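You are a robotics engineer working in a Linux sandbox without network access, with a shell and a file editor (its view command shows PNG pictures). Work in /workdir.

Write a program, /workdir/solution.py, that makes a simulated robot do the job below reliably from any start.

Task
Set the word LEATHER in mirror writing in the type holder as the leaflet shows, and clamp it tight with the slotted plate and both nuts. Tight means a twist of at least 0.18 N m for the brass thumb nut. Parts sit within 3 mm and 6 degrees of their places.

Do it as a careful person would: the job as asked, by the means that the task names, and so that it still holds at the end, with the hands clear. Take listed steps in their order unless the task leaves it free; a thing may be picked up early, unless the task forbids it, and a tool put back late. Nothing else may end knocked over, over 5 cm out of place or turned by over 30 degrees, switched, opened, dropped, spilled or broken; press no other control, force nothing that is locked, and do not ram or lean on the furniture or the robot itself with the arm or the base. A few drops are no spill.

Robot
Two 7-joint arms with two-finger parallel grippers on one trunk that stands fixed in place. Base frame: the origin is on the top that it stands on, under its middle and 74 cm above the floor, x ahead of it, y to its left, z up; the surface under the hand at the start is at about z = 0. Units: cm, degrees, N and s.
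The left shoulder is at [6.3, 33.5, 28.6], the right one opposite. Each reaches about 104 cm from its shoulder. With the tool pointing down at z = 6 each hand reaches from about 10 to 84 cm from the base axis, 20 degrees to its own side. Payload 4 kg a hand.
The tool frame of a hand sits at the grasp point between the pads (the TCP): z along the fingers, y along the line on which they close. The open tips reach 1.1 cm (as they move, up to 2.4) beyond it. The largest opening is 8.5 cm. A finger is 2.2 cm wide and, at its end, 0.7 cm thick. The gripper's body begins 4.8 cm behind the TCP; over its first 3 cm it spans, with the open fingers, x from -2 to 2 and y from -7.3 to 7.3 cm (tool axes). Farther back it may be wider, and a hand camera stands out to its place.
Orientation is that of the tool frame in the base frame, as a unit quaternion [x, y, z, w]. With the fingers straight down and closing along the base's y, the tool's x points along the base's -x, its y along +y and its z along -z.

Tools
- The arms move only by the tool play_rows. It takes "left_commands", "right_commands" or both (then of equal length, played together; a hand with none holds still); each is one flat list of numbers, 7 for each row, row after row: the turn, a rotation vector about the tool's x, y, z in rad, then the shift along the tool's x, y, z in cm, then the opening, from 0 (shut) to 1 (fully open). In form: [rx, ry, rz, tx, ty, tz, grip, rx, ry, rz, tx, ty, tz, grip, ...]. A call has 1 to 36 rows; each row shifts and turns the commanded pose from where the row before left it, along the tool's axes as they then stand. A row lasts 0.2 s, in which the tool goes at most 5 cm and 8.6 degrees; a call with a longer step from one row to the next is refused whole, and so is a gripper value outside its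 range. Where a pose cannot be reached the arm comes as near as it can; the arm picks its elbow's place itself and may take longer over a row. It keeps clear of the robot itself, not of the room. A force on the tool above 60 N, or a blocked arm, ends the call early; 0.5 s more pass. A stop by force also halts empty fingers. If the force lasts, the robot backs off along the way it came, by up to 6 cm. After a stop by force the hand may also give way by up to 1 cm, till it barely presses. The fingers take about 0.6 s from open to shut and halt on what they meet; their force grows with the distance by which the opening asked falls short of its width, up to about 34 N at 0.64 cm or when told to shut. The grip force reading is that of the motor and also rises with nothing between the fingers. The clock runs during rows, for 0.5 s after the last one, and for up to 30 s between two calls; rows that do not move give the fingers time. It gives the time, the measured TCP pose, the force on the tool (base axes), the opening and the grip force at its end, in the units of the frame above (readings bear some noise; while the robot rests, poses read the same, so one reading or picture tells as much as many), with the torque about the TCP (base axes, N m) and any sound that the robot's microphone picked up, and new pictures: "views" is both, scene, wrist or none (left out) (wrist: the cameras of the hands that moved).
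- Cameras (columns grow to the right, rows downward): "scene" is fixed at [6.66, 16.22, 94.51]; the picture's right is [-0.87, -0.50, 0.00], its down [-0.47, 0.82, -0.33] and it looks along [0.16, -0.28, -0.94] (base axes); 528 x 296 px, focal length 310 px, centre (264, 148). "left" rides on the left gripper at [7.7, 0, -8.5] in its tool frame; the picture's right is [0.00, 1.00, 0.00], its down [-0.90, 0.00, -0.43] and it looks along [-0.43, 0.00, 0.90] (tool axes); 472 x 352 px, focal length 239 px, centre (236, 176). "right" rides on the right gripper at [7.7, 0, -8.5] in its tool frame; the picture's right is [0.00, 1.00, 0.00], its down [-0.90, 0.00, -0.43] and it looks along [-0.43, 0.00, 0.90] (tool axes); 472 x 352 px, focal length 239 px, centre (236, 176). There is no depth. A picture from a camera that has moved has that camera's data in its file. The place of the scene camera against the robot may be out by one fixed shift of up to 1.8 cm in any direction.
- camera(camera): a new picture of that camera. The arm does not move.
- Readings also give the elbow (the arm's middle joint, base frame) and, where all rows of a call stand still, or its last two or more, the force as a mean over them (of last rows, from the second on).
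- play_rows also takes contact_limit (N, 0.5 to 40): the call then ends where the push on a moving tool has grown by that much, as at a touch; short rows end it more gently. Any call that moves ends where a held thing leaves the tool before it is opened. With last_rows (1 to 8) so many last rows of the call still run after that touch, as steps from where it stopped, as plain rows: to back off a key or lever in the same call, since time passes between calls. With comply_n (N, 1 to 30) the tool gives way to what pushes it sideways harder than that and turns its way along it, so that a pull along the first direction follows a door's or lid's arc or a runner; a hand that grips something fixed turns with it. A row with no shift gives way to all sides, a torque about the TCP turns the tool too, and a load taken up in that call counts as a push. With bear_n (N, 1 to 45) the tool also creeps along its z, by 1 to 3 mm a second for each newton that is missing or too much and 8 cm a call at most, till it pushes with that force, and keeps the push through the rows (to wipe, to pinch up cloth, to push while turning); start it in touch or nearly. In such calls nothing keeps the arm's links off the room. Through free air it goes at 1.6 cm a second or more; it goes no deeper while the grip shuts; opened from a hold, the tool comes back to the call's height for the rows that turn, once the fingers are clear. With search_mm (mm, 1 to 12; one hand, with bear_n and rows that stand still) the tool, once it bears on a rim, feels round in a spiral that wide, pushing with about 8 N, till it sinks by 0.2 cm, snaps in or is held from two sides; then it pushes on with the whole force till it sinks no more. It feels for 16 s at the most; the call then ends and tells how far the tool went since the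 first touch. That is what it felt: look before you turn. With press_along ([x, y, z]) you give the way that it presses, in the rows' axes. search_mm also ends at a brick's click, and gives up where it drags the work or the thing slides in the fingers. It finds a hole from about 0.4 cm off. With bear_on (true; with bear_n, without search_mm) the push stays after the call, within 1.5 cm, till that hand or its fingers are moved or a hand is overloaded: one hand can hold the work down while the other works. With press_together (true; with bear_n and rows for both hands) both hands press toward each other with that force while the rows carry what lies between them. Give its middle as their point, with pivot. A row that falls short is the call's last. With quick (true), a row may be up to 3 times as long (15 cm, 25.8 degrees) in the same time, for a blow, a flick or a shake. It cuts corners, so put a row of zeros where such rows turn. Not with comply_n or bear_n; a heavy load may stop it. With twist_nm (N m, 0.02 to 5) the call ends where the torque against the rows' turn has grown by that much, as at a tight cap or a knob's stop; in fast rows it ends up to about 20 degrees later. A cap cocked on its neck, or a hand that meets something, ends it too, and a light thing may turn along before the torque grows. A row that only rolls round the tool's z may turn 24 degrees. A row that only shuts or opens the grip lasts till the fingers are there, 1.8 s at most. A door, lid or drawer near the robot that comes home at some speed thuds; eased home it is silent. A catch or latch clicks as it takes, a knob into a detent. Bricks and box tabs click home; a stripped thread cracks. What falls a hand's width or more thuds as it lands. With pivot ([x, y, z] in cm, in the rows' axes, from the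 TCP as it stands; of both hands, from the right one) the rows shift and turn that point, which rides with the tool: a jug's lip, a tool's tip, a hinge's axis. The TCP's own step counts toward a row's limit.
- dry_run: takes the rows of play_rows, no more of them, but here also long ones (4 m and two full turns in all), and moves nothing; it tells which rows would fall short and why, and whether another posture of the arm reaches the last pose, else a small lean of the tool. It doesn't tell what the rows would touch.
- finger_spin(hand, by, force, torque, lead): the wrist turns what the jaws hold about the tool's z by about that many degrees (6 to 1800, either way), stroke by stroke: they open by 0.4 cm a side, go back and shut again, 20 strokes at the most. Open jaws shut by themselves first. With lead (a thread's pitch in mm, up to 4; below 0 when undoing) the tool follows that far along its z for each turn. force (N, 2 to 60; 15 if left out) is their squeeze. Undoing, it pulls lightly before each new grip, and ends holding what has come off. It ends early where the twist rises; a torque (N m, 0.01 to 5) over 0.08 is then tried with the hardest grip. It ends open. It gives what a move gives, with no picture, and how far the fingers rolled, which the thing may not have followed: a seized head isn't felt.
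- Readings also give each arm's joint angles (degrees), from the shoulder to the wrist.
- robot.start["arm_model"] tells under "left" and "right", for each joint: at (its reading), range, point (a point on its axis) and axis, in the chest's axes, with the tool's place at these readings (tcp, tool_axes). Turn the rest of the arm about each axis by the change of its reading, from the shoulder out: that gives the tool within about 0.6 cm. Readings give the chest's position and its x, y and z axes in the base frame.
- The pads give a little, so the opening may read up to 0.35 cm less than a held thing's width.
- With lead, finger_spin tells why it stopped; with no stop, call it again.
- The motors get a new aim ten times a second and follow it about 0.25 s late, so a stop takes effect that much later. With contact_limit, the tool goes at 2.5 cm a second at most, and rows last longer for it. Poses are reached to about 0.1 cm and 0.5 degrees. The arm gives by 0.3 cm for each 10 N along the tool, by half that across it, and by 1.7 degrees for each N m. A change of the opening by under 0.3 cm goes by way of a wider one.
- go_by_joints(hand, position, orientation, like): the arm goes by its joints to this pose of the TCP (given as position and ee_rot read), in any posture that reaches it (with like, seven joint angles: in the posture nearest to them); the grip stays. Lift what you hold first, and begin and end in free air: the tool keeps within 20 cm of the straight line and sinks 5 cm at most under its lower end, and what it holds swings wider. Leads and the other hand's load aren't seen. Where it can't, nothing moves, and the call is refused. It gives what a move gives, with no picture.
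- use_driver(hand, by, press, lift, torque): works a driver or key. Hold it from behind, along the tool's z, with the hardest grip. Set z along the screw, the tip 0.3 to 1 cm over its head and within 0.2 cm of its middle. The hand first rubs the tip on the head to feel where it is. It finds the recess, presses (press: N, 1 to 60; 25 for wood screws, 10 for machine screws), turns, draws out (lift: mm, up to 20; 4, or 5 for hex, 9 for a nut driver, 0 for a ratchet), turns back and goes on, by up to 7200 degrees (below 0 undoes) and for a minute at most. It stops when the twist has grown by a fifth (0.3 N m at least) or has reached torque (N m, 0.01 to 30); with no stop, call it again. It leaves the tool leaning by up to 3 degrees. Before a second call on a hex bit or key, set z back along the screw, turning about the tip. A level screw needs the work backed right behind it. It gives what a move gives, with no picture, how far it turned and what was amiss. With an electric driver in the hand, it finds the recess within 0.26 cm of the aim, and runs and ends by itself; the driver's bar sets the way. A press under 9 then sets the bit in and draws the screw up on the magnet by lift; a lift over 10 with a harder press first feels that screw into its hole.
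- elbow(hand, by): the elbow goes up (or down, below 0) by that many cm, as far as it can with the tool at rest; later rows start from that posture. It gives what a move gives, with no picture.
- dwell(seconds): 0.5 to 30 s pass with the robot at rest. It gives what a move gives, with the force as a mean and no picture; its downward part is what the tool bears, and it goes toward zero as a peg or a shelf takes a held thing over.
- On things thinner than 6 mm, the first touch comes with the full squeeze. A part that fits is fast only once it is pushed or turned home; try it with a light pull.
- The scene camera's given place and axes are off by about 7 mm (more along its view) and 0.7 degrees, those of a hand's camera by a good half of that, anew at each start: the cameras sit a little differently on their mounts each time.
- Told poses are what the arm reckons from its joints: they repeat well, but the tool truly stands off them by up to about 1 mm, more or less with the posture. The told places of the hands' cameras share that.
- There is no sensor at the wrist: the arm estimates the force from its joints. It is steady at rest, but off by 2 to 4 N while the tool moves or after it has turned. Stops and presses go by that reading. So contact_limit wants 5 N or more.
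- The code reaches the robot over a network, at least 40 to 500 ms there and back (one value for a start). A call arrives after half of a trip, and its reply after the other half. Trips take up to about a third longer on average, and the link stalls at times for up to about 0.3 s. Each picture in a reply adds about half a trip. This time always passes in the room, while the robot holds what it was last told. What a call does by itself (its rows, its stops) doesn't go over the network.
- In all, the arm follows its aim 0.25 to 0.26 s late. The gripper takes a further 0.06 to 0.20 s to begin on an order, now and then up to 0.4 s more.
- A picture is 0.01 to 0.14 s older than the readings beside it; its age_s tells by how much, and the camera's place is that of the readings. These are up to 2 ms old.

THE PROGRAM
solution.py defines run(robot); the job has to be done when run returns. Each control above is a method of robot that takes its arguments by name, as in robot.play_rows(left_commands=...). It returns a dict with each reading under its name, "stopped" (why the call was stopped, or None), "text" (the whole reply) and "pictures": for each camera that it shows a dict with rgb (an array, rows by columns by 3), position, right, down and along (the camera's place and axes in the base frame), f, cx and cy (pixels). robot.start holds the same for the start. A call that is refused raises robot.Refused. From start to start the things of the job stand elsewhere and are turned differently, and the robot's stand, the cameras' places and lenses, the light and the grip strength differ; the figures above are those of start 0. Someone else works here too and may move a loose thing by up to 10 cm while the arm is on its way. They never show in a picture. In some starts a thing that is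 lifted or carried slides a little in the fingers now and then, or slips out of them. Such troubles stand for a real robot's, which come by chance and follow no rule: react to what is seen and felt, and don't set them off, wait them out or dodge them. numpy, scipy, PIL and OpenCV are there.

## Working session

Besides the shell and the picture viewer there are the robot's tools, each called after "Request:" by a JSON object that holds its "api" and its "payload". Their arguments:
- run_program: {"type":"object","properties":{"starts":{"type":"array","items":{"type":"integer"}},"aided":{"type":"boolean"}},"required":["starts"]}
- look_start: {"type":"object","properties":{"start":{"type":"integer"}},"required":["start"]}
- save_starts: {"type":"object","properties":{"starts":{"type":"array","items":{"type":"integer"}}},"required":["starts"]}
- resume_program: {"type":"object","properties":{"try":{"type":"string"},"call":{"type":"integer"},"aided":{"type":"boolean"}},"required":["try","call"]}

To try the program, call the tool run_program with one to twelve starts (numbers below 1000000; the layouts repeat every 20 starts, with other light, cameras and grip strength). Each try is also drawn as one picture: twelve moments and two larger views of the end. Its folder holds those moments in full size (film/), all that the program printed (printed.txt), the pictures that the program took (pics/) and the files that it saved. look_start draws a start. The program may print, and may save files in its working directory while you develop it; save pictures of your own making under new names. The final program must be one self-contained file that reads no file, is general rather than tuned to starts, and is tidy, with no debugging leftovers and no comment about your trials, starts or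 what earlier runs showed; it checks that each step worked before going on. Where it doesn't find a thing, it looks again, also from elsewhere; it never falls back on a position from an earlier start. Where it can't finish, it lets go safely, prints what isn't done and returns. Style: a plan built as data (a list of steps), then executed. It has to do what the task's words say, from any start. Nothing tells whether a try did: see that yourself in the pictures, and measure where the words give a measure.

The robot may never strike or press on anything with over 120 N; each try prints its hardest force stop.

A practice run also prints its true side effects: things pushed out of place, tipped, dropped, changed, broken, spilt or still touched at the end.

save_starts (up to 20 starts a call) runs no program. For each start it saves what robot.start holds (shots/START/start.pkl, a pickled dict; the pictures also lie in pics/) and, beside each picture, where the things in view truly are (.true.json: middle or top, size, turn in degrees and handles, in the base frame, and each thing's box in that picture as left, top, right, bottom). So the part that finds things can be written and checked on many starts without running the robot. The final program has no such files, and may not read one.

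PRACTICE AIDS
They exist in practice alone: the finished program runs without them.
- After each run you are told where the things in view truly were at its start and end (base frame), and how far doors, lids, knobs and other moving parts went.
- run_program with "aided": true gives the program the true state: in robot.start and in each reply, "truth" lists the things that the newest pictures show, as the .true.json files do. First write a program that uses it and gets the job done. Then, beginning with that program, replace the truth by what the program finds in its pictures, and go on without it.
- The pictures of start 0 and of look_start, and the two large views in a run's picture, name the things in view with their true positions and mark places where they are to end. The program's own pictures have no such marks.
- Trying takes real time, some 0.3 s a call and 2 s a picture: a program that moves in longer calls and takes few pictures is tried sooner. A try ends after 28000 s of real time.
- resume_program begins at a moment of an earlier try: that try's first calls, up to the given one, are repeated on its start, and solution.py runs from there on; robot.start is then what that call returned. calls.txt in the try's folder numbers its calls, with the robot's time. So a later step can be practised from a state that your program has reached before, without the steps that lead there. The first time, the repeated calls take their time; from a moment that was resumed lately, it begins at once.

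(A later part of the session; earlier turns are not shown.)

View /workdir/dev/m0.png

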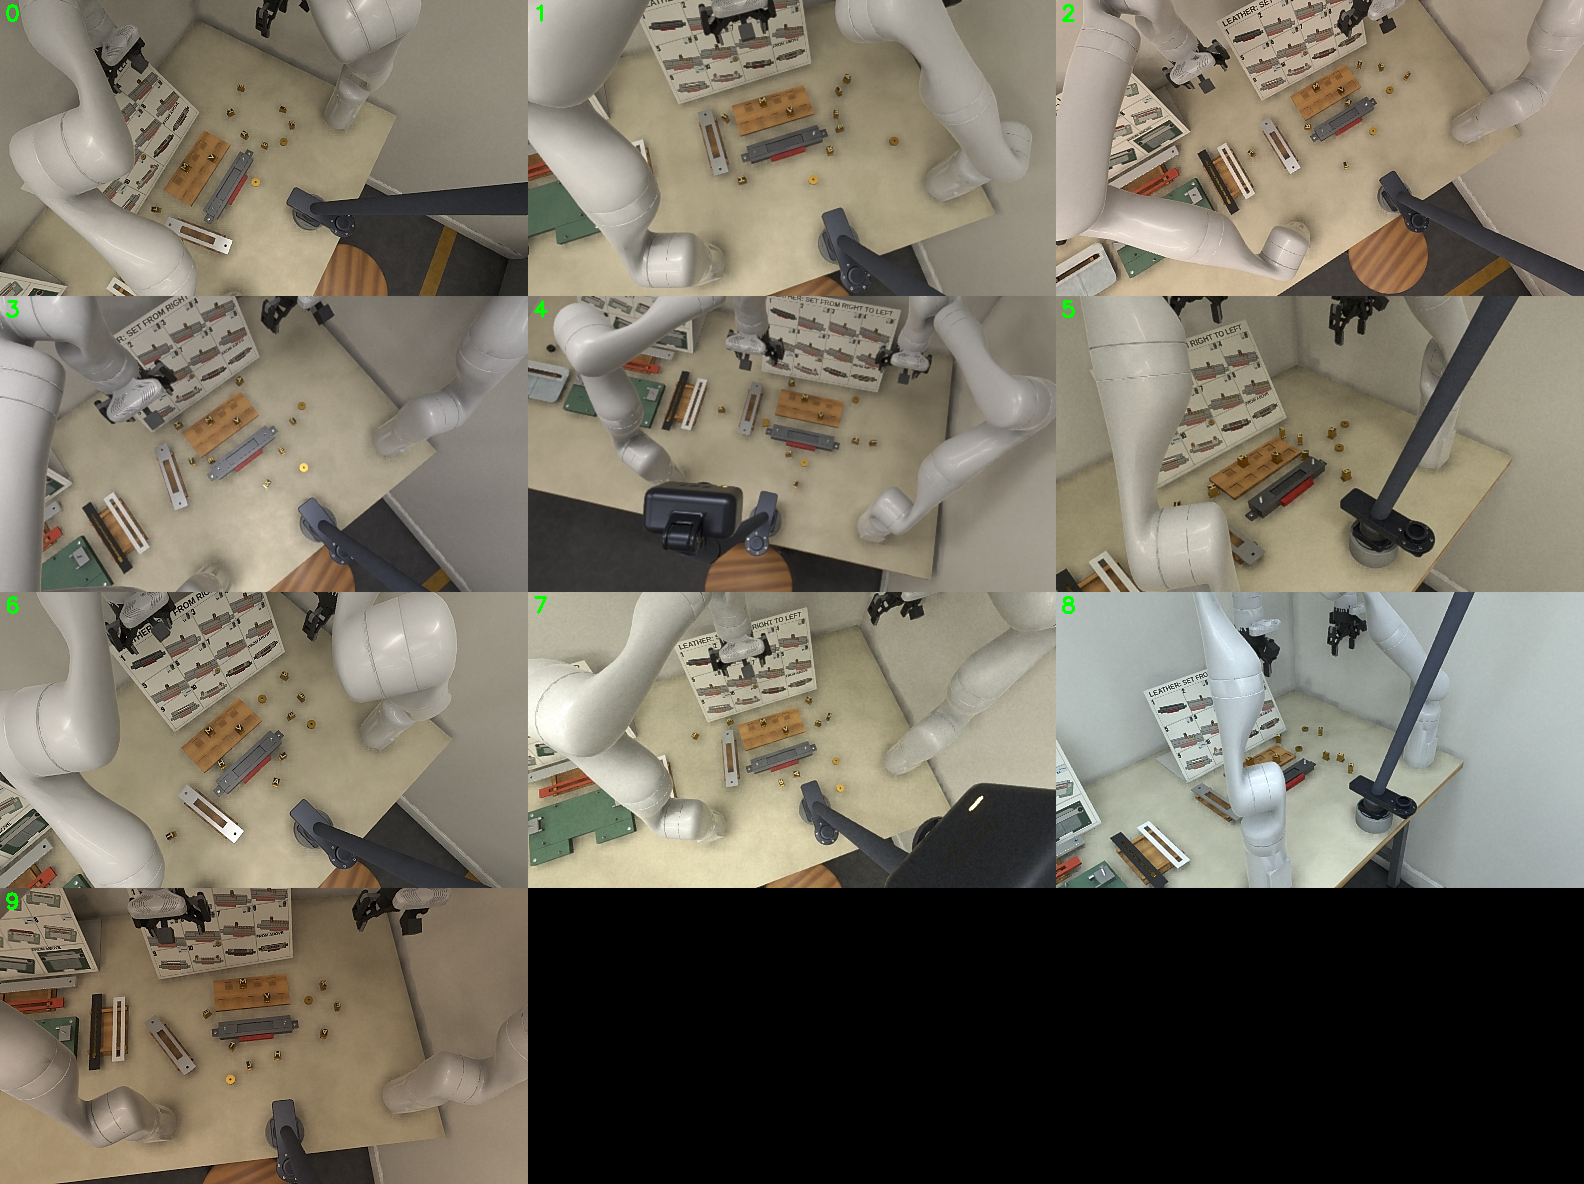

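View /workdir/dev/m1.png

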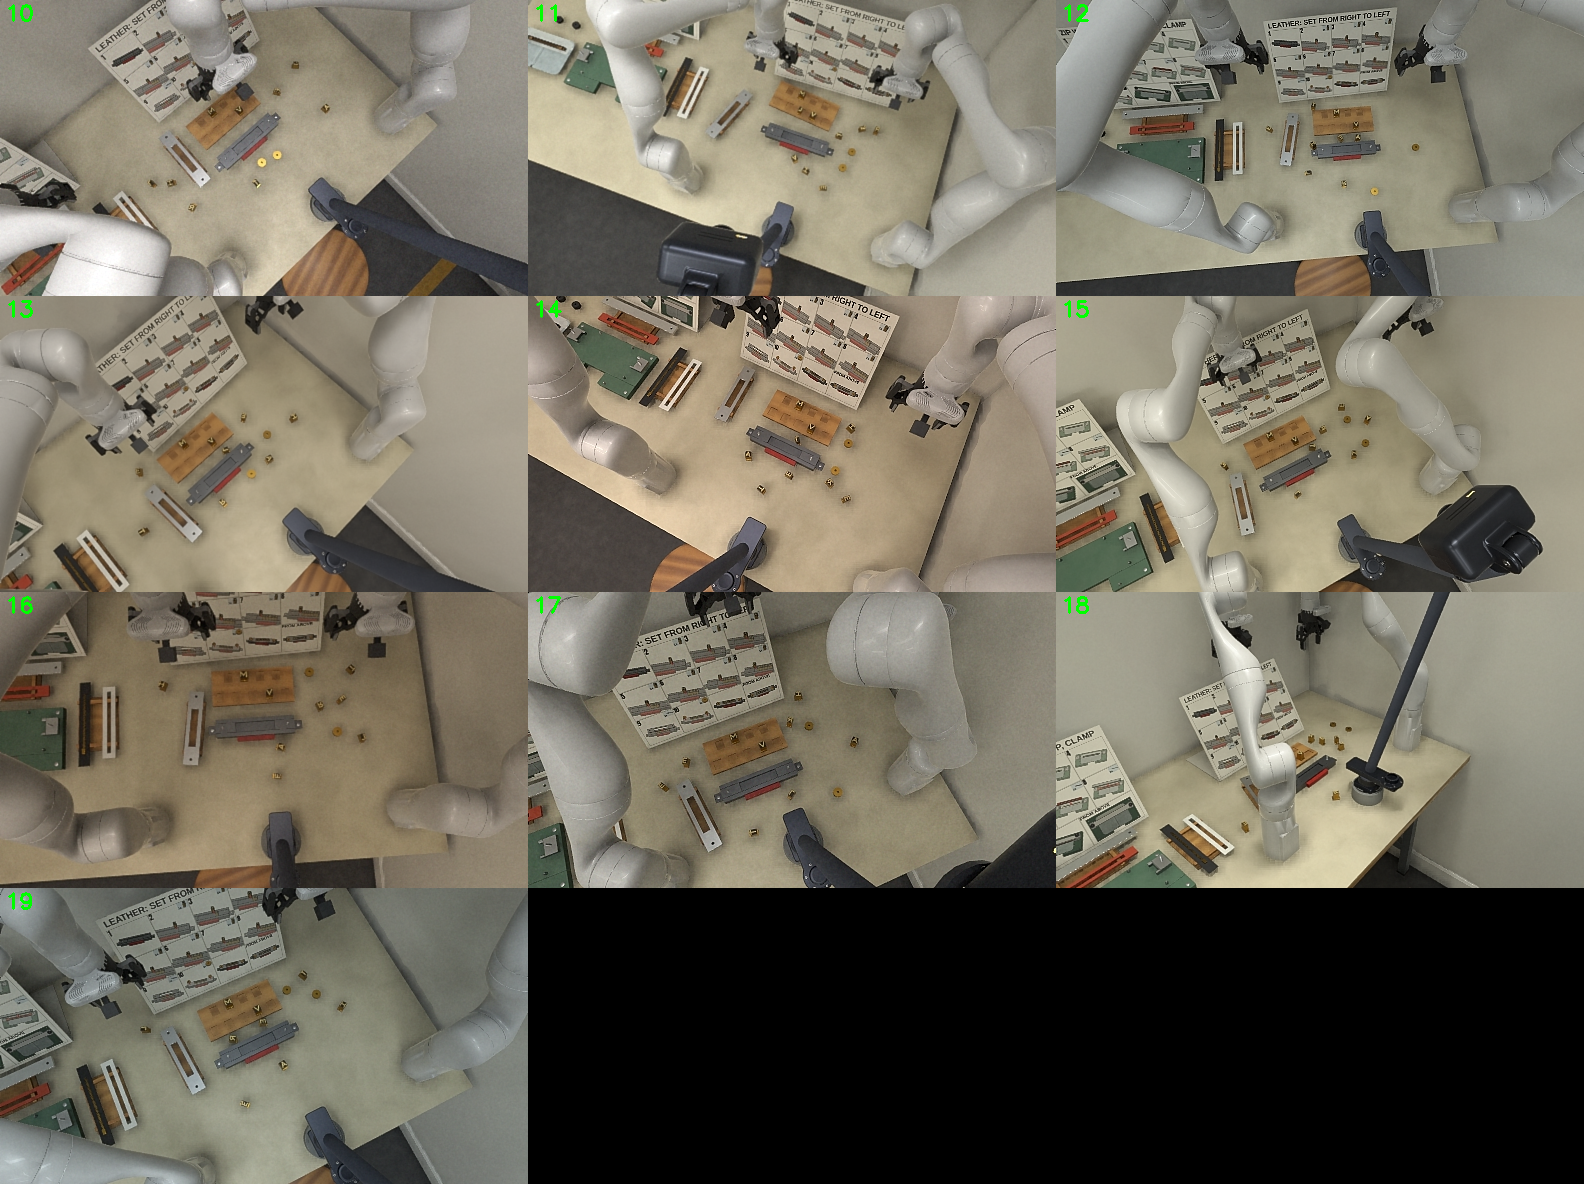

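```bash
cd /workdir && cat > dev/base0.py <<'E'
import numpy as np, cv2, pickle, json
from scipy.spatial.transform import Rotation as Rot
DOWN=np.diag([-1.,1,-1])
def Rz(a): return Rot.from_euler('z',a,degrees=True).as_matrix()
def Ry(a): return Rot.from_euler('y',a,degrees=True).as_matrix()
def Rx(a): return Rot.from_euler('x',a,degrees=True).as_matrix()
class B:
    def __init__(s,robot):
        s.r=robot; s.last=dict(robot.start); s.grip={h:min(1,s.last[h+'_grip_width']/8.5) for h in('left','right')}; s.shots=[]
    def pose(s,h):
        return np.array(s.last[h+'_position']),Rot.from_quat(s.last[h+'_ee_rot']).as_matrix()
    def call(s,name,**kw):
        r=getattr(s.r,name)(**kw); s.last.update(r); return r
    def rows(s,h,p,R,grip,step=4,ang=8,frm=None):
        p0,R0=frm or s.pose(h)
        rv=Rot.from_matrix(R0.T@R).as_rotvec()
        n=int(max(1,np.ceil(np.linalg.norm(p-p0)/step),np.ceil(np.degrees(np.linalg.norm(rv))/ang)))
        rows=[]
        for i in range(n):
            Ri=R0@Rot.from_rotvec(rv*i/n).as_matrix()
            rows.append([*(rv/n),*(Ri.T@(p-p0)/n),grip])
        return rows
    def move(s,h,p,R=None,grip=None,step=4,ang=8,hold=0,**kw):
        p=np.array(p,float)
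        if R is None: R=s.pose(h)[1]
        if grip is not None: s.grip[h]=grip
        rows=s.rows(h,p,R,s.grip[h],step,ang)+[[0]*6+[s.grip[h]]]*hold
        for i in range(0,len(rows),36):
            r=s.call('play_rows',**{h+'_commands':[float(v) for row in rows[i:i+36] for v in row]},**kw)
            if r['stopped']: print('STOP',r['stopped']); break
        p1,R1=s.pose(h)
        print(h,'to',p.round(2),'err',(p1-p).round(2),np.degrees(Rot.from_matrix(R1@R.T).as_rotvec()).round(2),'F',r[h+'_force'],'w',r[h+'_grip_width'],'q',r[h+'_joint angles'],'t',r['time'])
        return r
    def shot(s,h,tag=''):
        r=s.call('camera',camera=h)
        pic=r['pictures'][h]
        s.shots.append(dict(pic=pic,tag=tag,hand=h,pose=s.pose(h) if h!='scene' else None,truth=r.get('truth')))
        return r
    def save(s): pickle.dump(s.shots,open('shots.pkl','wb'))
    def campose(s,cam,R):
        return np.array(cam)-R@np.array([7.7,0,-8.5])
E
cat dev/base0.py > solution.py; cat >> solution.py <<'E'
def run(robot):
    b=B(robot)
    T={t['name']:t for t in robot.start['truth']}
    print(robot.start['truth'])
    L=T['leaflet']; c=np.array(L['centre'])
    b.move('right',[35,-30,30],DOWN)
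    Y=Rz(L['yaw']+90)
    R=Y@Ry(-30)@DOWN
    al=R@np.array([-.43,0,.9])
    up=Y@np.array([np.cos(np.radians(62)),0,np.sin(np.radians(62))])
    mid=c+Y@np.array([-2.5,0,0])
    r=b.move('left',b.campose(mid-al*33+up*5,R),R); print(r['text']); r=b.shot('left'); print(r['text'], r.keys())
    for v in(9,1,-6):
        for u in (15,5,-5,-15)[::1 if v!=1 else -1]:
            b.move('left',b.campose(mid-al*17+up*v+Y@np.array([0,u,0]),R),R); b.shot('left')
    b.move('left',[30,4,25],DOWN); b.shot('left')
    for y in(10,4,-2):
        b.move('left',[30,y,9],DOWN); b.shot('left')
    b.save()
E
```

```text
(no output)
```

Request:
{"api": "run_program", "payload": {"starts": [16], "aided": true}}

```text
start 16: the program ran to its end; ended at 30 s after 35 calls; force stops 0; side effects: none; picture: runs/003_start16/film.png
truly, at the start (base frame, cm): letter l type middle [25.0, -23.7, 1.4], turned -79.0 degrees; letter e type middle [16.3, -0.4, 1.4], turned 168.0 degrees; letter a type middle [24.0, -2.0, 1.4], turned -19.0 degrees; letter t type middle [44.2, -22.8, 1.4], turned 132.0 degrees; letter h type middle [43.2, 29.0, 1.4], turned 67.0 degrees; letter e type middle [35.9, -19.4, 1.4], turned 32.0 degrees; letter r type middle [34.6, -13.3, 1.4], turned 109.0 degrees; slotted plate middle [30.8, 21.0, 1.7], turned -7.0 degrees; brass thumb nut middle [44.5, -11.4, 0.6], turned 127.0 degrees; brass thumb nut middle [27.2, -17.4, 0.6], turned 28.0 degrees; leaflet middle [59.6, 6.2, 13.3], turned -88.0 degrees; letter m type middle [44.2, 6.7, 2.0], turned -90.0 degrees; letter v type middle [38.8, 0.1, 2.0], turned -90.0 degrees; plate rest middle [30.8, 21.0, 0.7], turned -97.0 degrees; type board middle [41.5, 4.5, 0.5], turned -90.0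 degrees; white stiffener frame middle [34.0, 43.7, 1.5], turned 0.0 degrees
truly, at the end (base frame, cm): letter l type middle [25.0, -23.7, 1.4], turned -79.0 degrees; letter e type middle [16.3, -0.4, 1.4], turned 168.0 degrees; letter a type middle [24.0, -2.0, 1.4], turned -19.0 degrees; letter t type middle [44.2, -22.8, 1.4], turned 132.0 degrees; letter e type middle [35.9, -19.4, 1.4], turned 32.0 degrees; letter r type middle [34.6, -13.3, 1.4], turned 109.0 degrees; slotted plate middle [30.8, 21.0, 1.7], turned -7.0 degrees; brass thumb nut middle [44.5, -11.4, 0.6], turned 127.0 degrees; brass thumb nut middle [27.2, -17.4, 0.6], turned 28.0 degrees; letter v type middle [38.8, 0.1, 2.0], turned -90.0 degrees; type board middle [41.5, 4.5, 0.5], turned -90.0 degrees; letter m type middle [44.2, 6.7, 2.0], turned -90.0 degrees; plate rest middle [30.8, 21.0, 0.7], turned -97.0 degrees; leaflet middle [59.6, 6.2, 13.3], turned -88.0 degrees
, 1.0, 0.0], [0.0, 0.0, 1.0]]
taken dict_keys(['stopped', 'text', 'taken', 'truth', 'pictures'])
left to [57.74 21.14 27.33] err [ 0.1 -0.1  0.1] [ 0.05 -0.27  0.03] F [-1.7, 0.3, -1.2] w 8.53 q [1.8, 16.4, -21.7, 103.2, 30.0, 36.7, 136.4] t 5.7
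left to [58.09 11.15 27.33] err [-0.02 -0.02  0.04] [ 0.05 -0.27  0.03] F [-1.9, -2.8, 1.2] w 8.53 q [16.5, 22.0, -20.7, 95.3, 36.8, 44.4, 121.5] t 7.8
left to [58.44  1.16 27.33] err [-0.03  0.03  0.04] [0.01 0.31 0.14] F [0.2, 1.0, -1.7] w 8.53 q [28.4, 30.0, -20.4, 82.4, 39.7, 53.9, 113.8] t 9.3
left to [58.79 -8.84 27.33] err [-0.11 -0.   -0.  ] [-0.12  0.2  -0.25] F [-2.0, 2.3, -0.7] w 8.53 q [38.6, 39.7, -19.9, 65.3, 41.1, 63.6, 111.4] t 10.8
left to [55.03 -8.97 20.27] err [0.13 0.03 0.09] [-0.12 -0.27  0.22] F [-2.3, 0.3, -1.0] w 8.53 q [43.1, 39.6, -15.0, 78.5, 44.5, 52.9, 99.9] t 12.0
left to [54.68  1.03 20.27] err [-0.05  0.01 -0.02] [-0.2   0.2  -0.39] F [-2.1, -2.4, -0.7] w 8.53 q [33.8, 30.5, -15.3, 95.4, 45.6, 42.6, 101.5] t 13.5
left to [54.34 11.02 20.27] err [ 0.    0.   -0.04] [ 0.1  -0.02  0.28] F [-1.1, -2.0, -0.6] w 8.53 q [23.4, 23.4, -14.7, 107.7, 46.5, 33.7, 106.1] t 15.1
left to [53.99 21.01 20.27] err [ 0.05 -0.02  0.04] [ 0.14 -0.13 -0.3 ] F [-1.2, 0.6, -1.1] w 8.53 q [8.1, 17.8, -16.1, 116.5, 44.0, 24.5, 119.1] t 16.7
left to [50.7  20.9  14.09] err [ 0.01 -0.04 -0.04] [0.13 0.1  0.17] F [0.7, 0.1, 2.1] w 8.53 q [31.1, 21.6, 9.9, 127.1, 64.4, 9.5, 93.1] t 18.2
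left to [51.05 10.9  14.09] err [-0.06 -0.04  0.  ] [-0.07  0.2   0.  ] F [-2.0, -0.6, -0.1] w 8.53 q [38.4, 26.3, 1.5, 117.3, 55.9, 21.4, 90.6] t 19.8
left to [51.4   0.91 14.09] err [-0.01  0.06  0.05] [-0.06 -0.16  0.  ] F [-0.5, -1.5, -1.9] w 8.53 q [45.8, 32.8, -2.1, 104.3, 49.4, 31.7, 90.2] t 21.2
left to [51.75 -9.08 14.09] err [-0.04 -0.01  0.  ] [-0.06 -0.13 -0.  ] F [-0.8, -0.7, -3.5] w 8.53 q [50.8, 41.2, -6.2, 87.2, 44.8, 43.2, 91.9] t 22.8
left to [30.  4. 25.] err [-0.01  0.1   0.09] [-0.23 -0.34 -0.11] F [1.1, -0.2, -2.4] w 8.53 q [28.8, 14.4, -26.6, 102.6, 7.2, 64.3, 122.3] t 25.0
left to [30. 10.  9.] err [-0.05 -0.01 -0.02] [ 0.34  0.46 -0.11] F [-0.4, -1.1, 0.6] w 8.53 q [27.2, 26.4, -21.4, 124.2, 17.2, 32.8, 118.9] t 26.8
left to [30.  4.  9.] err [ 0.02 -0.03  0.01] [ 0.23 -0.11 -0.11] F [-2.1, 0.9, -2.7] w 8.53 q [36.1, 29.8, -19.4, 116.6, 16.5, 36.4, 113.4] t 28.1
left to [30. -2.  9.] err [0.03 0.06 0.04] [-0.11  0.    0.34] F [-0.8, 0.6, -0.5] w 8.53 q [41.7, 34.0, -19.6, 107.8, 16.6, 40.9, 108.9] t 29.4
```

```bash
cd /workdir; ls runs/003_start16 runs/003_start16/pics; head -c 6000 runs/003_start16/printed.txt | tail -c 3500; cat runs/003_start16/calls.txt | head -5 | cut -c1-300; python3 -c "
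import pickle,cv2,numpy as np
S=pickle.load(open('runs/003_start16/shots.pkl','rb'))
I=[s['pic']['rgb'][::-1,::-1,::-1] for s in S]
cv2.imwrite('dev/a.png',cv2.resize(I[0],None,fx=3,fy=3,interpolation=cv2.INTER_CUBIC))
cv2.imwrite('dev/b.png',np.vstack([np.hstack(I[1:5]),np.hstack(I[8:4:-1]),np.hstack(I[9:13])]))
cv2.imwrite('dev/c.png',cv2.resize(np.vstack([np.hstack(I[13:15]),np.hstack(I[15:17])]),None,fx=2,fy=2,interpolation=cv2.INTER_CUBIC))
"
```

```text
runs/003_start16:
calls.txt
film
film.png
pics
printed.txt
shots.pkl
solution.py

runs/003_start16/pics:
000_left.json
000_left.png
000_right.json
000_right.png
000_scene.json
000_scene.png
003_left.json
003_left.png
006_left.json
006_left.png
008_left.json
008_left.png
010_left.json
010_left.png
013_left.json
013_left.png
015_left.json
015_left.png
017_left.json
017_left.png
019_left.json
019_left.png
022_left.json
022_left.png
024_left.json
024_left.png
026_left.json
026_left.png
028_left.json
028_left.png
031_left.json
031_left.png
033_left.json
033_left.png
035_left.json
035_left.png
038_left.json
038_left.png
040_left.json
040_left.png
30.  30.] err [-0.02  0.04  0.03] [ 0.23 -0.46 -0.11] F [1.3, 0.9, 0.0] w 8.53 q [-37.8, -0.5, -42.3, 108.3, -0.6, 71.6, 175.5] t 1.4
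left to [43.24  5.63 32.83] err [-0.04  0.03 -0.05] [0.13 0.21 0.17] F [0.4, -1.2, 0.0] w 8.53 q [27.0, 9.9, -29.2, 100.9, 35.4, 58.3, 107.0] t 2.9
time: 2.9
left_position: [43.2, 5.66, 32.78]
left_ee_rot: [-0.018, 0.966, 0.006, 0.257]
left_force: [0.4, -1.2, 0.0]
left_torque: [0.03, 0.15, 0.02]
left_grip_width: 8.53
left_grasp_force: 0.0
left_joint angles: [27.0, 9.9, -29.2, 100.9, 35.4, 58.3, 107.0]
left_elbow: [12.41, 30.39, 70.09]
right_position: [34.97, -29.95, 29.98]
right_ee_rot: [0.001, 1.0, 0.001, 0.002]
right_force: [-0.4, -0.7, -0.7]
right_torque: [0.18, -0.21, 0.07]
right_grip_width: 8.53
right_grasp_force: 0.0
right_joint angles: [-37.5, -0.2, -42.4, 108.2, -0.2, 71.7, 175.0]
right_elbow: [5.11, -33.19, 70.72]
left joints allow a turn about the tool's z of: [70.0, -290.0]
chest position: [0.0, -0.01, 28.57]
chest axes: [[1.0, 0.0, 0.0], [0.0, 1.0, 0.0], [0.0, 0.0, 1.0]]
taken dict_keys(['stopped', 'text', 'taken', 'truth', 'pictures'])
left to [57.74 21.14 27.33] err [ 0.1 -0.1  0.1] [ 0.05 -0.27  0.03] F [-1.7, 0.3, -1.2] w 8.53 q [1.8, 16.4, -21.7, 103.2, 30.0, 36.7, 136.4] t 5.7
left to [58.09 11.15 27.33] err [-0.02 -0.02  0.04] [ 0.05 -0.27  0.03] F [-1.9, -2.8, 1.2] w 8.53 q [16.5, 22.0, -20.7, 95.3, 36.8, 44.4, 121.5] t 7.8
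left to [58.44  1.16 27.33] err [-0.03  0.03  0.04] [0.01 0.31 0.14] F [0.2, 1.0, -1.7] w 8.53 q [28.4, 30.0, -20.4, 82.4, 39.7, 53.9, 113.8] t 9.3
left to [58.79 -8.84 27.33] err [-0.11 -0.   -0.  ] [-0.12  0.2  -0.25] F [-2.0, 2.3, -0.7] w 8.53 q [38.6, 39.7, -19.9, 65.3, 41.1, 63.6, 111.4] t 10.8
left to [55.03 -8.97 20.27] err [0.13 0.03 0.09] [-0.12 -0.27  0.22] F [-2.3, 0.3, -1.0] w 8.53 q [43.1, 39.6, -15.0, 78.5, 44.5, 52.9, 99.9] t 12.0
left to [54.68  1.03 20.27] err [-0.05  0.01 -0.02] [-0.2   0.2  -0.39] F [-2.1, -2.4, -0.7] w 8.53 q [33.8, 30.5, -15.3, 95.4, 45.6, 42.6, 101.5] t 13.5
left to [54.34 11.02 20.27] err [ 0.    0.   -0.04] [ 0.1  -0.02  0.28] F [-1.1, -2.0, -0.6] w 8.53 q [23.4, 23.4, -14.7, 107.7, 46.5, 33.7, 106.1] t 15.1
left to [53.99 21.01 20.27] err [ 0.05 -0.02  0.04] [ 0.14 -0.13 -0.3 ] F [-1.2, 0.6, -1.1] w 8.53 q [8.1, 17.8, -16.1, 116.5, 44.0, 24.5, 119.1] t 16.7
left to [50.7  20.9  14.09] err [ 0.01 -0.04 -0.04] [0.13 0.1  0.17] F [0.7, 0.1, 2.1] w 8.53 q [31.1, 21.6, 9.9, 127.1, 64.4, 9.5, 93.1] t 18.2
left to [51.05 10.9  14.09] err [-0.06 -0.04  0.  ] [-0.07  0.2   0.  ] F [-2.0, -0.6, -0.1] w 8.53 q [38.4, 26.3, 1.5, 117.3, 55.9, 21.4, 90.6] t 19.8
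left to [51.4   0.91 14.09] err [-0.01  0.06  0.05] [-0.06 -0.16  0.  ] F [-0.5, -1.5, -1.9] w 8.53 q [45.8, 32.8, -2.1, 104.3, 49.4, 31.7, 90.2] t 21.2
left to [51.75 -9.08 14.09] err [-0.04 -0.01  0.  ] [-0.06 -0.13 -0.  ] F [-0.8, -0.7, -3.5] w 8.53 q [50.8, 41.2, -6.2, 87.2, 44.8, 43.2, 91.9] t 22.8
left to [30.  4. 25.] err [-0.01  0.1   0.09] [-0.23 -0.34 -0.11] F [1.1, -0.2, -2.4] w 8.53 q [28.8, 14.4, -26.6, 102.6, 7.2, 64.3, 122.3] t 25.0
left to [30. 10.  9.] err [-0.05 -0.01 -0.02] [ 0.34  0.46 -0.11] F [-0.4, -1.1, 0.6] w 8.53 q [27.2, 26.4, -21.4, 124.2, 17.2, 32.8, 118.9] t 26.8
left to [30.  4.  9.] err [ 0.02 -0.03  0.01] [ 0.23 -0.11 -0.11] F [-2.1, 0.9, -2.7] w 8.53 q [36.1, 29.8, -19.4, 116.6, 16.5, 36.4, 113.4] t 28.1
left to [30. -2.  9.] err [0.03 0.06 0.04] [-0.11  0.    0.34] F [-0.8, 0.6, -0.5] w 8.53 q [41.7, 34.0, -19.6, 107.8, 16.6, 40.9, 108.9] t 29.4
1 1.4 s play_rows
2 2.9 s play_rows
3 3.0 s camera
4 5.7 s play_rows
5 5.8 s camera
```

View /workdir/dev/b.png

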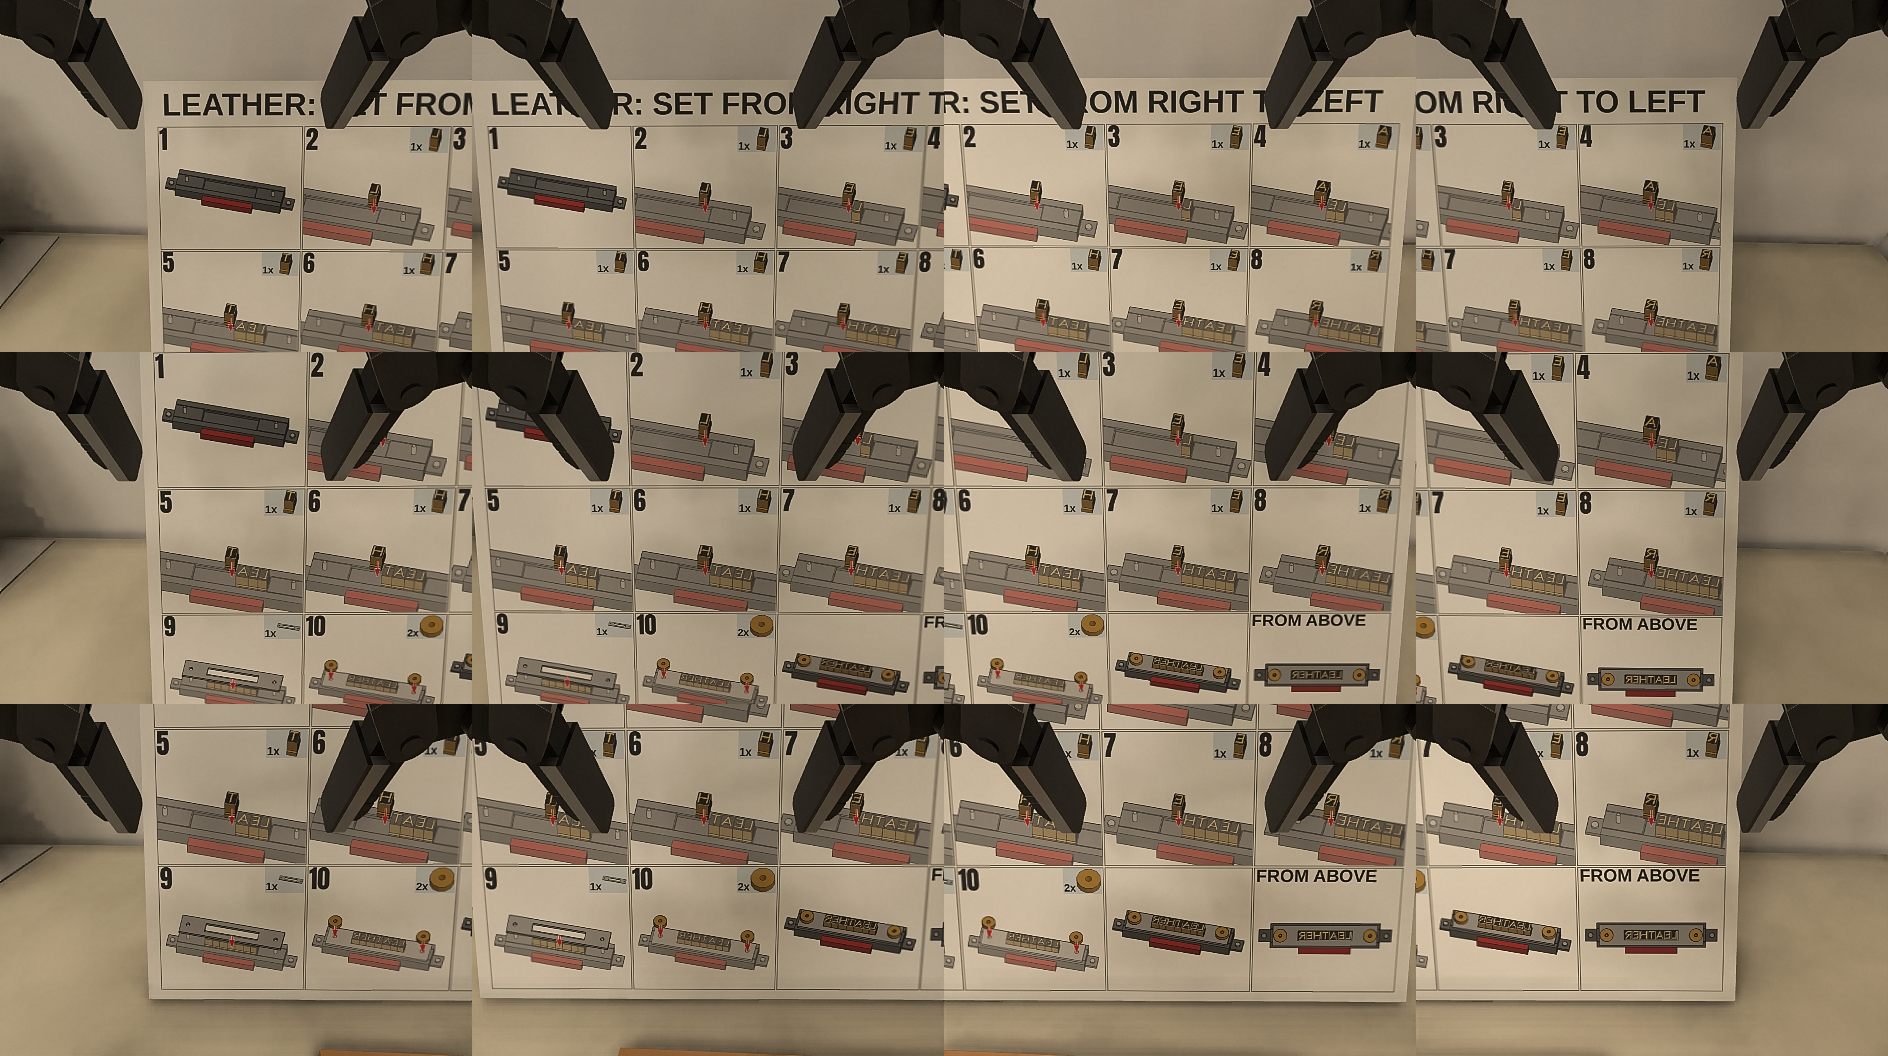

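View /workdir/dev/c.png

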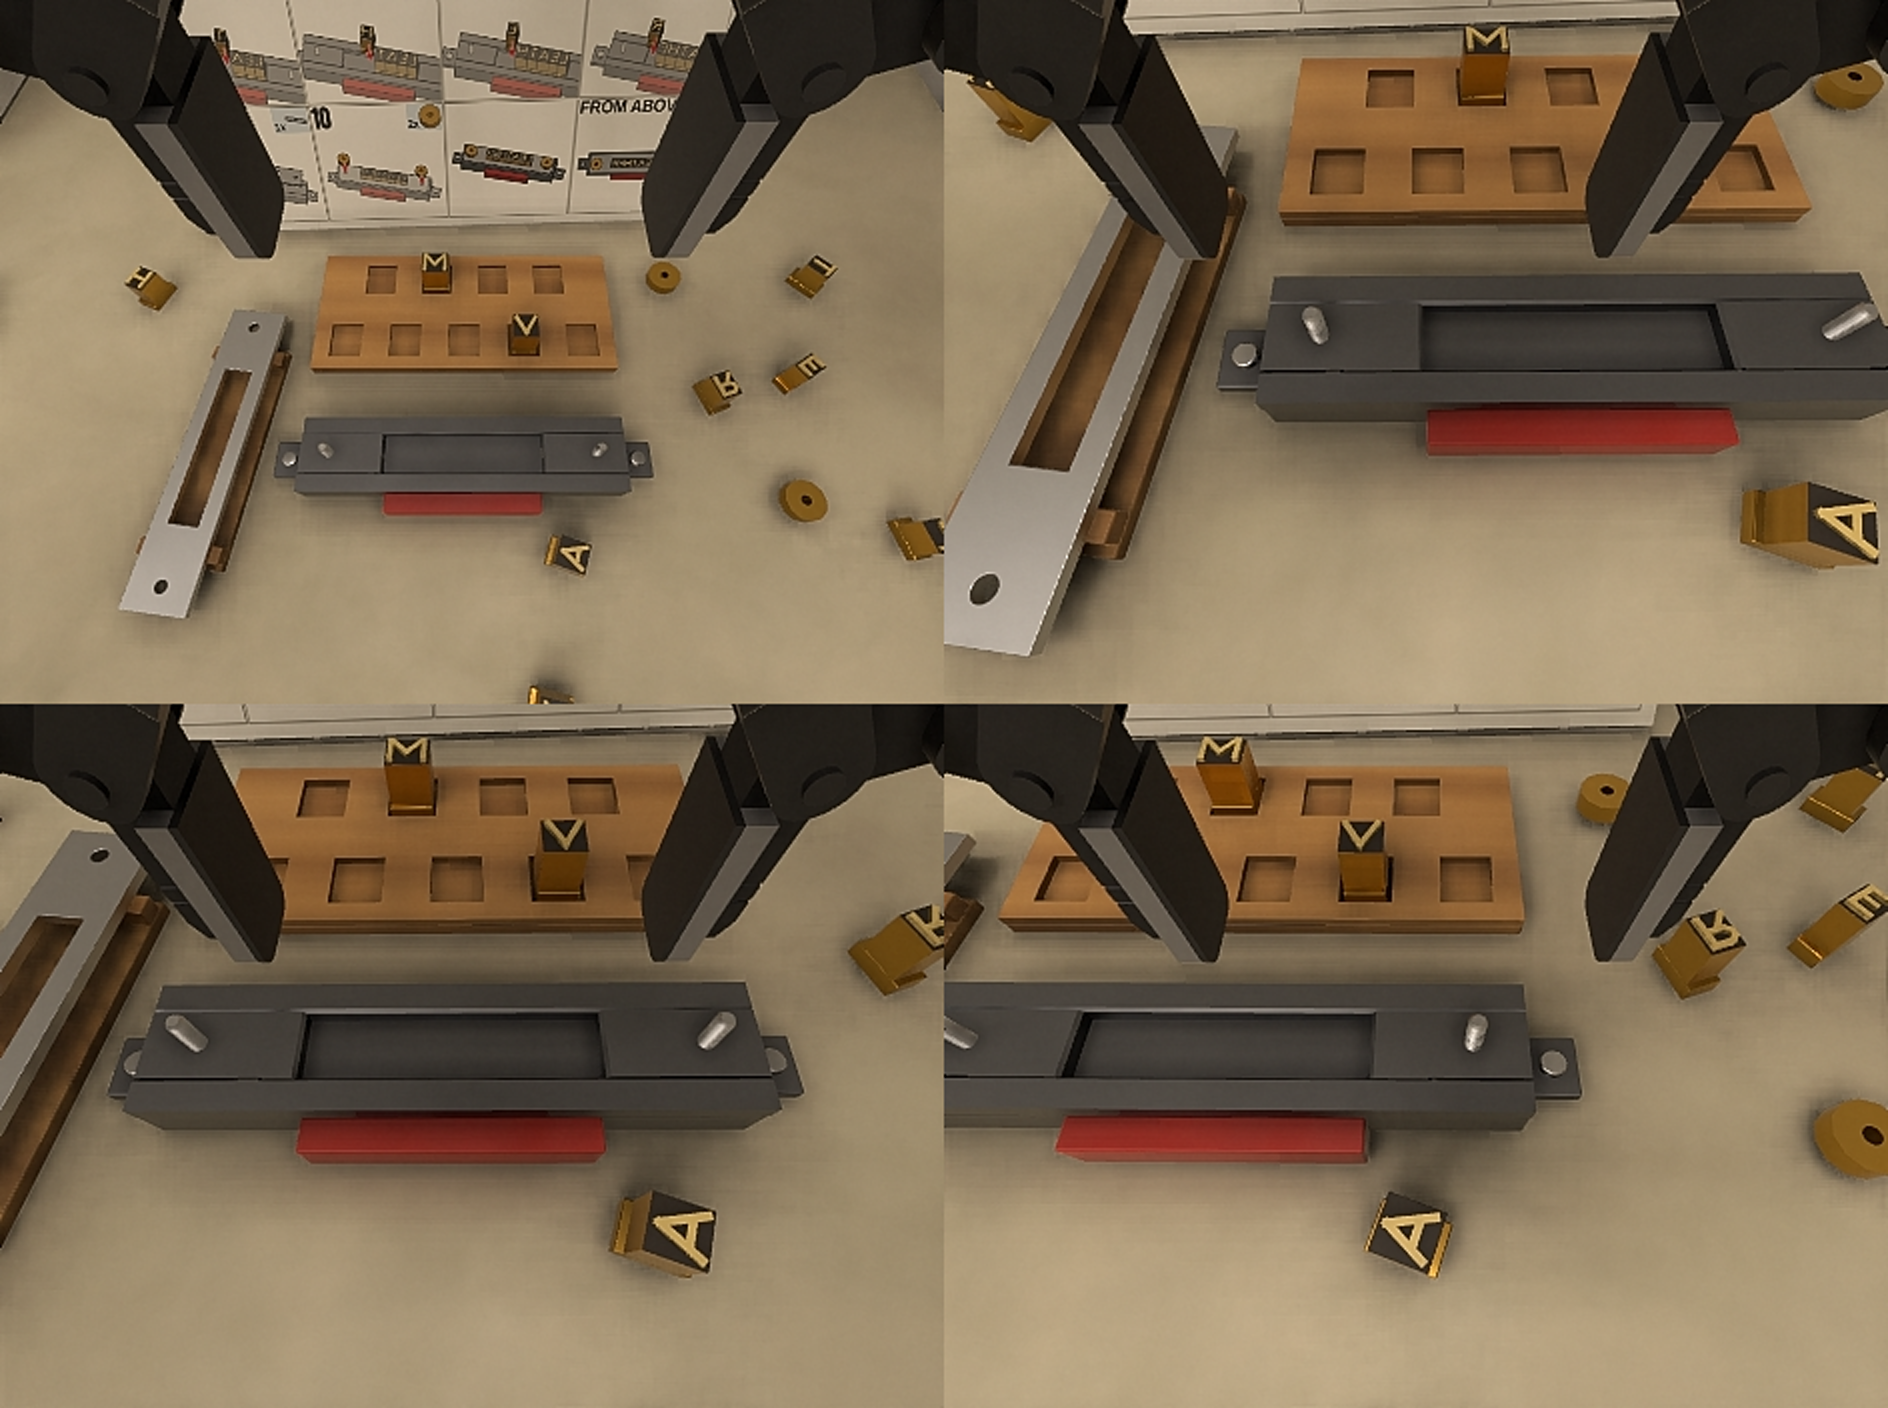

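View /workdir/runs/003_start16/film.png

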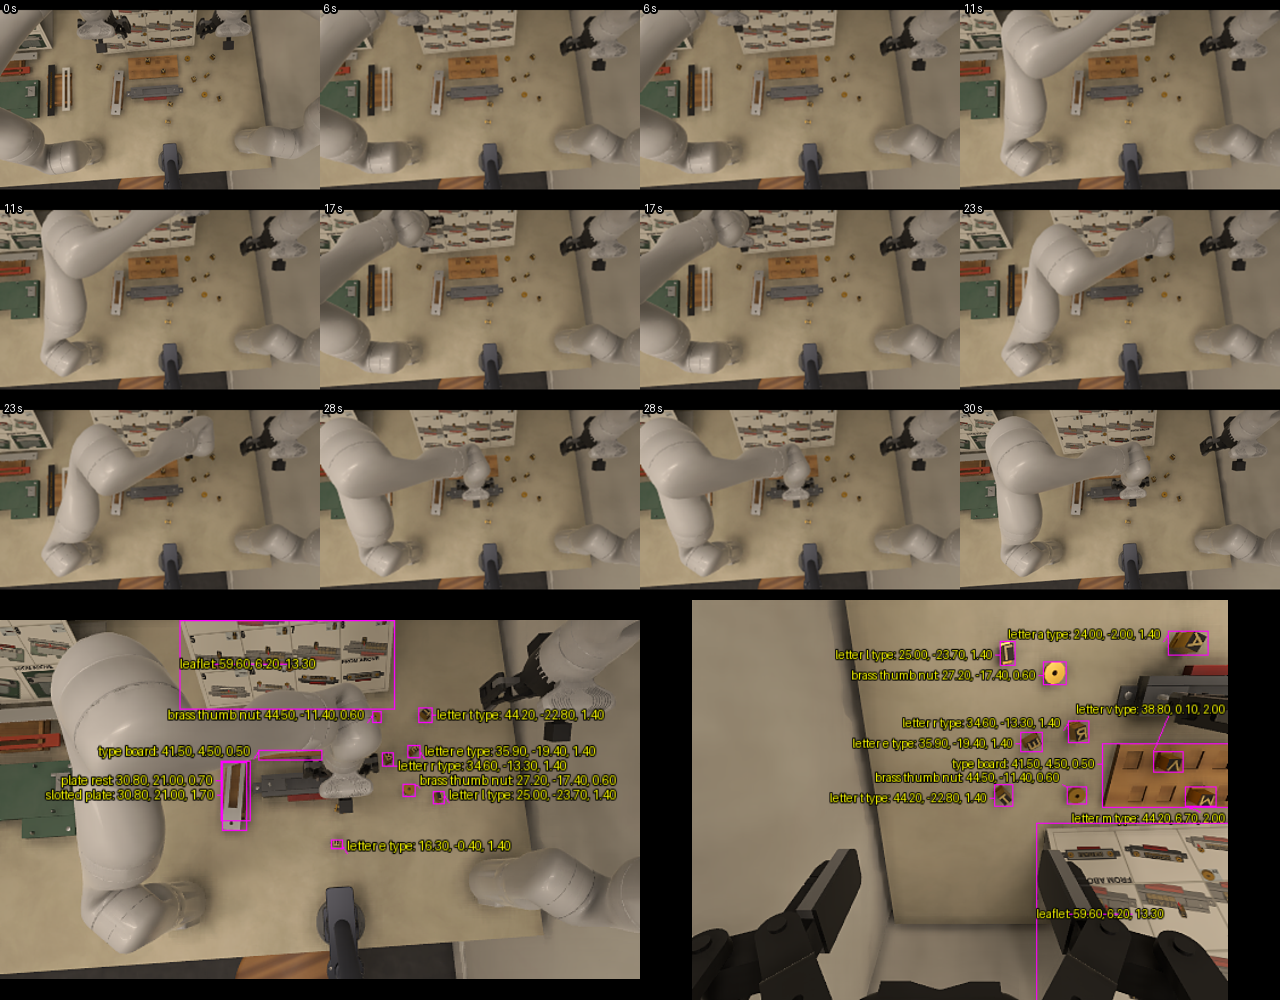

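```bash
cd /workdir && cat dev/base0.py > solution.py; cat >> solution.py <<'E'
def run(robot):
    b=B(robot)
    T={t['name']:t for t in robot.start['truth']}
    L=T['leaflet']; c=np.array(L['centre'])
    b.move('right',[35,-34,30],DOWN)
    Y=Rz(L['yaw']+90)
    R=Y@Ry(-30)@DOWN
    al=R@np.array([-.43,0,.9])
    up=Y@np.array([np.cos(np.radians(62)),0,np.sin(np.radians(62))])
    mid=c+Y@np.array([-2.5,0,0])
    for u,v in((5,1),(5,9),(-12,-7),(10,-7)):
        b.move('left',b.campose(mid-al*12.5+up*v+Y@np.array([0,u,0]),R),R,contact_limit=10); b.shot('left','leaf')
    def view(h,target,yaw,tilt,dist,tag,off=-12):
        R=Rz(yaw)@Ry(-tilt)@DOWN
        a=np.radians(25.5+off)
        al=R@np.array([-np.sin(a),0,np.cos(a)])
        p=b.campose(np.array(target)-al*dist,R)
        b.move(h,p,R); b.shot(h,tag)
    b.move('left',[40,25,14],DOWN)
    H=T['letter h type']
    for yaw in(-23,22,67,112,157,202):
        view('left',H['centre'],yaw,15,13.5,'H')
    b.move('left',[30,10,18],Rz(180)@DOWN)
    for yaw in(180,135,90,45,0,-45):
        view('left',[28.5,4.5,2],yaw,0,21,'holder')
    for y in(12.5,8,1,-3.5):
        view('left',[28.5,y,2],0,0,14.5,'holder')
    for y in(-3.5,4.5,12.5):
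        view('left',[28.5,y,2],0,30,13,'holder',-15)
    b.move('left',[30,10,12],DOWN)
    b.move('left',[30,10,12],Rz(90)@DOWN)
    for y in(10,4.5,-3.5):
        view('left',[28.5,y,2],90,0,15,'holder')
    view('left',[28.5,-5,2],90,30,13,'holder',-15)
    b.move('left',[30,0,15],Rz(90)@DOWN)
    for yaw in (90,0):
        view('left',T['slotted plate']['centre'],yaw,0,22,'plate')
    for x in (23,31,39):
        view('left',[x,21,2],80,0,15,'plate')
    view('left',[23,21,2],80,30,14,'plate',-15)
    b.move('left',[30,25,25],DOWN)
    b.save()
E
```

```text
(no output)
```

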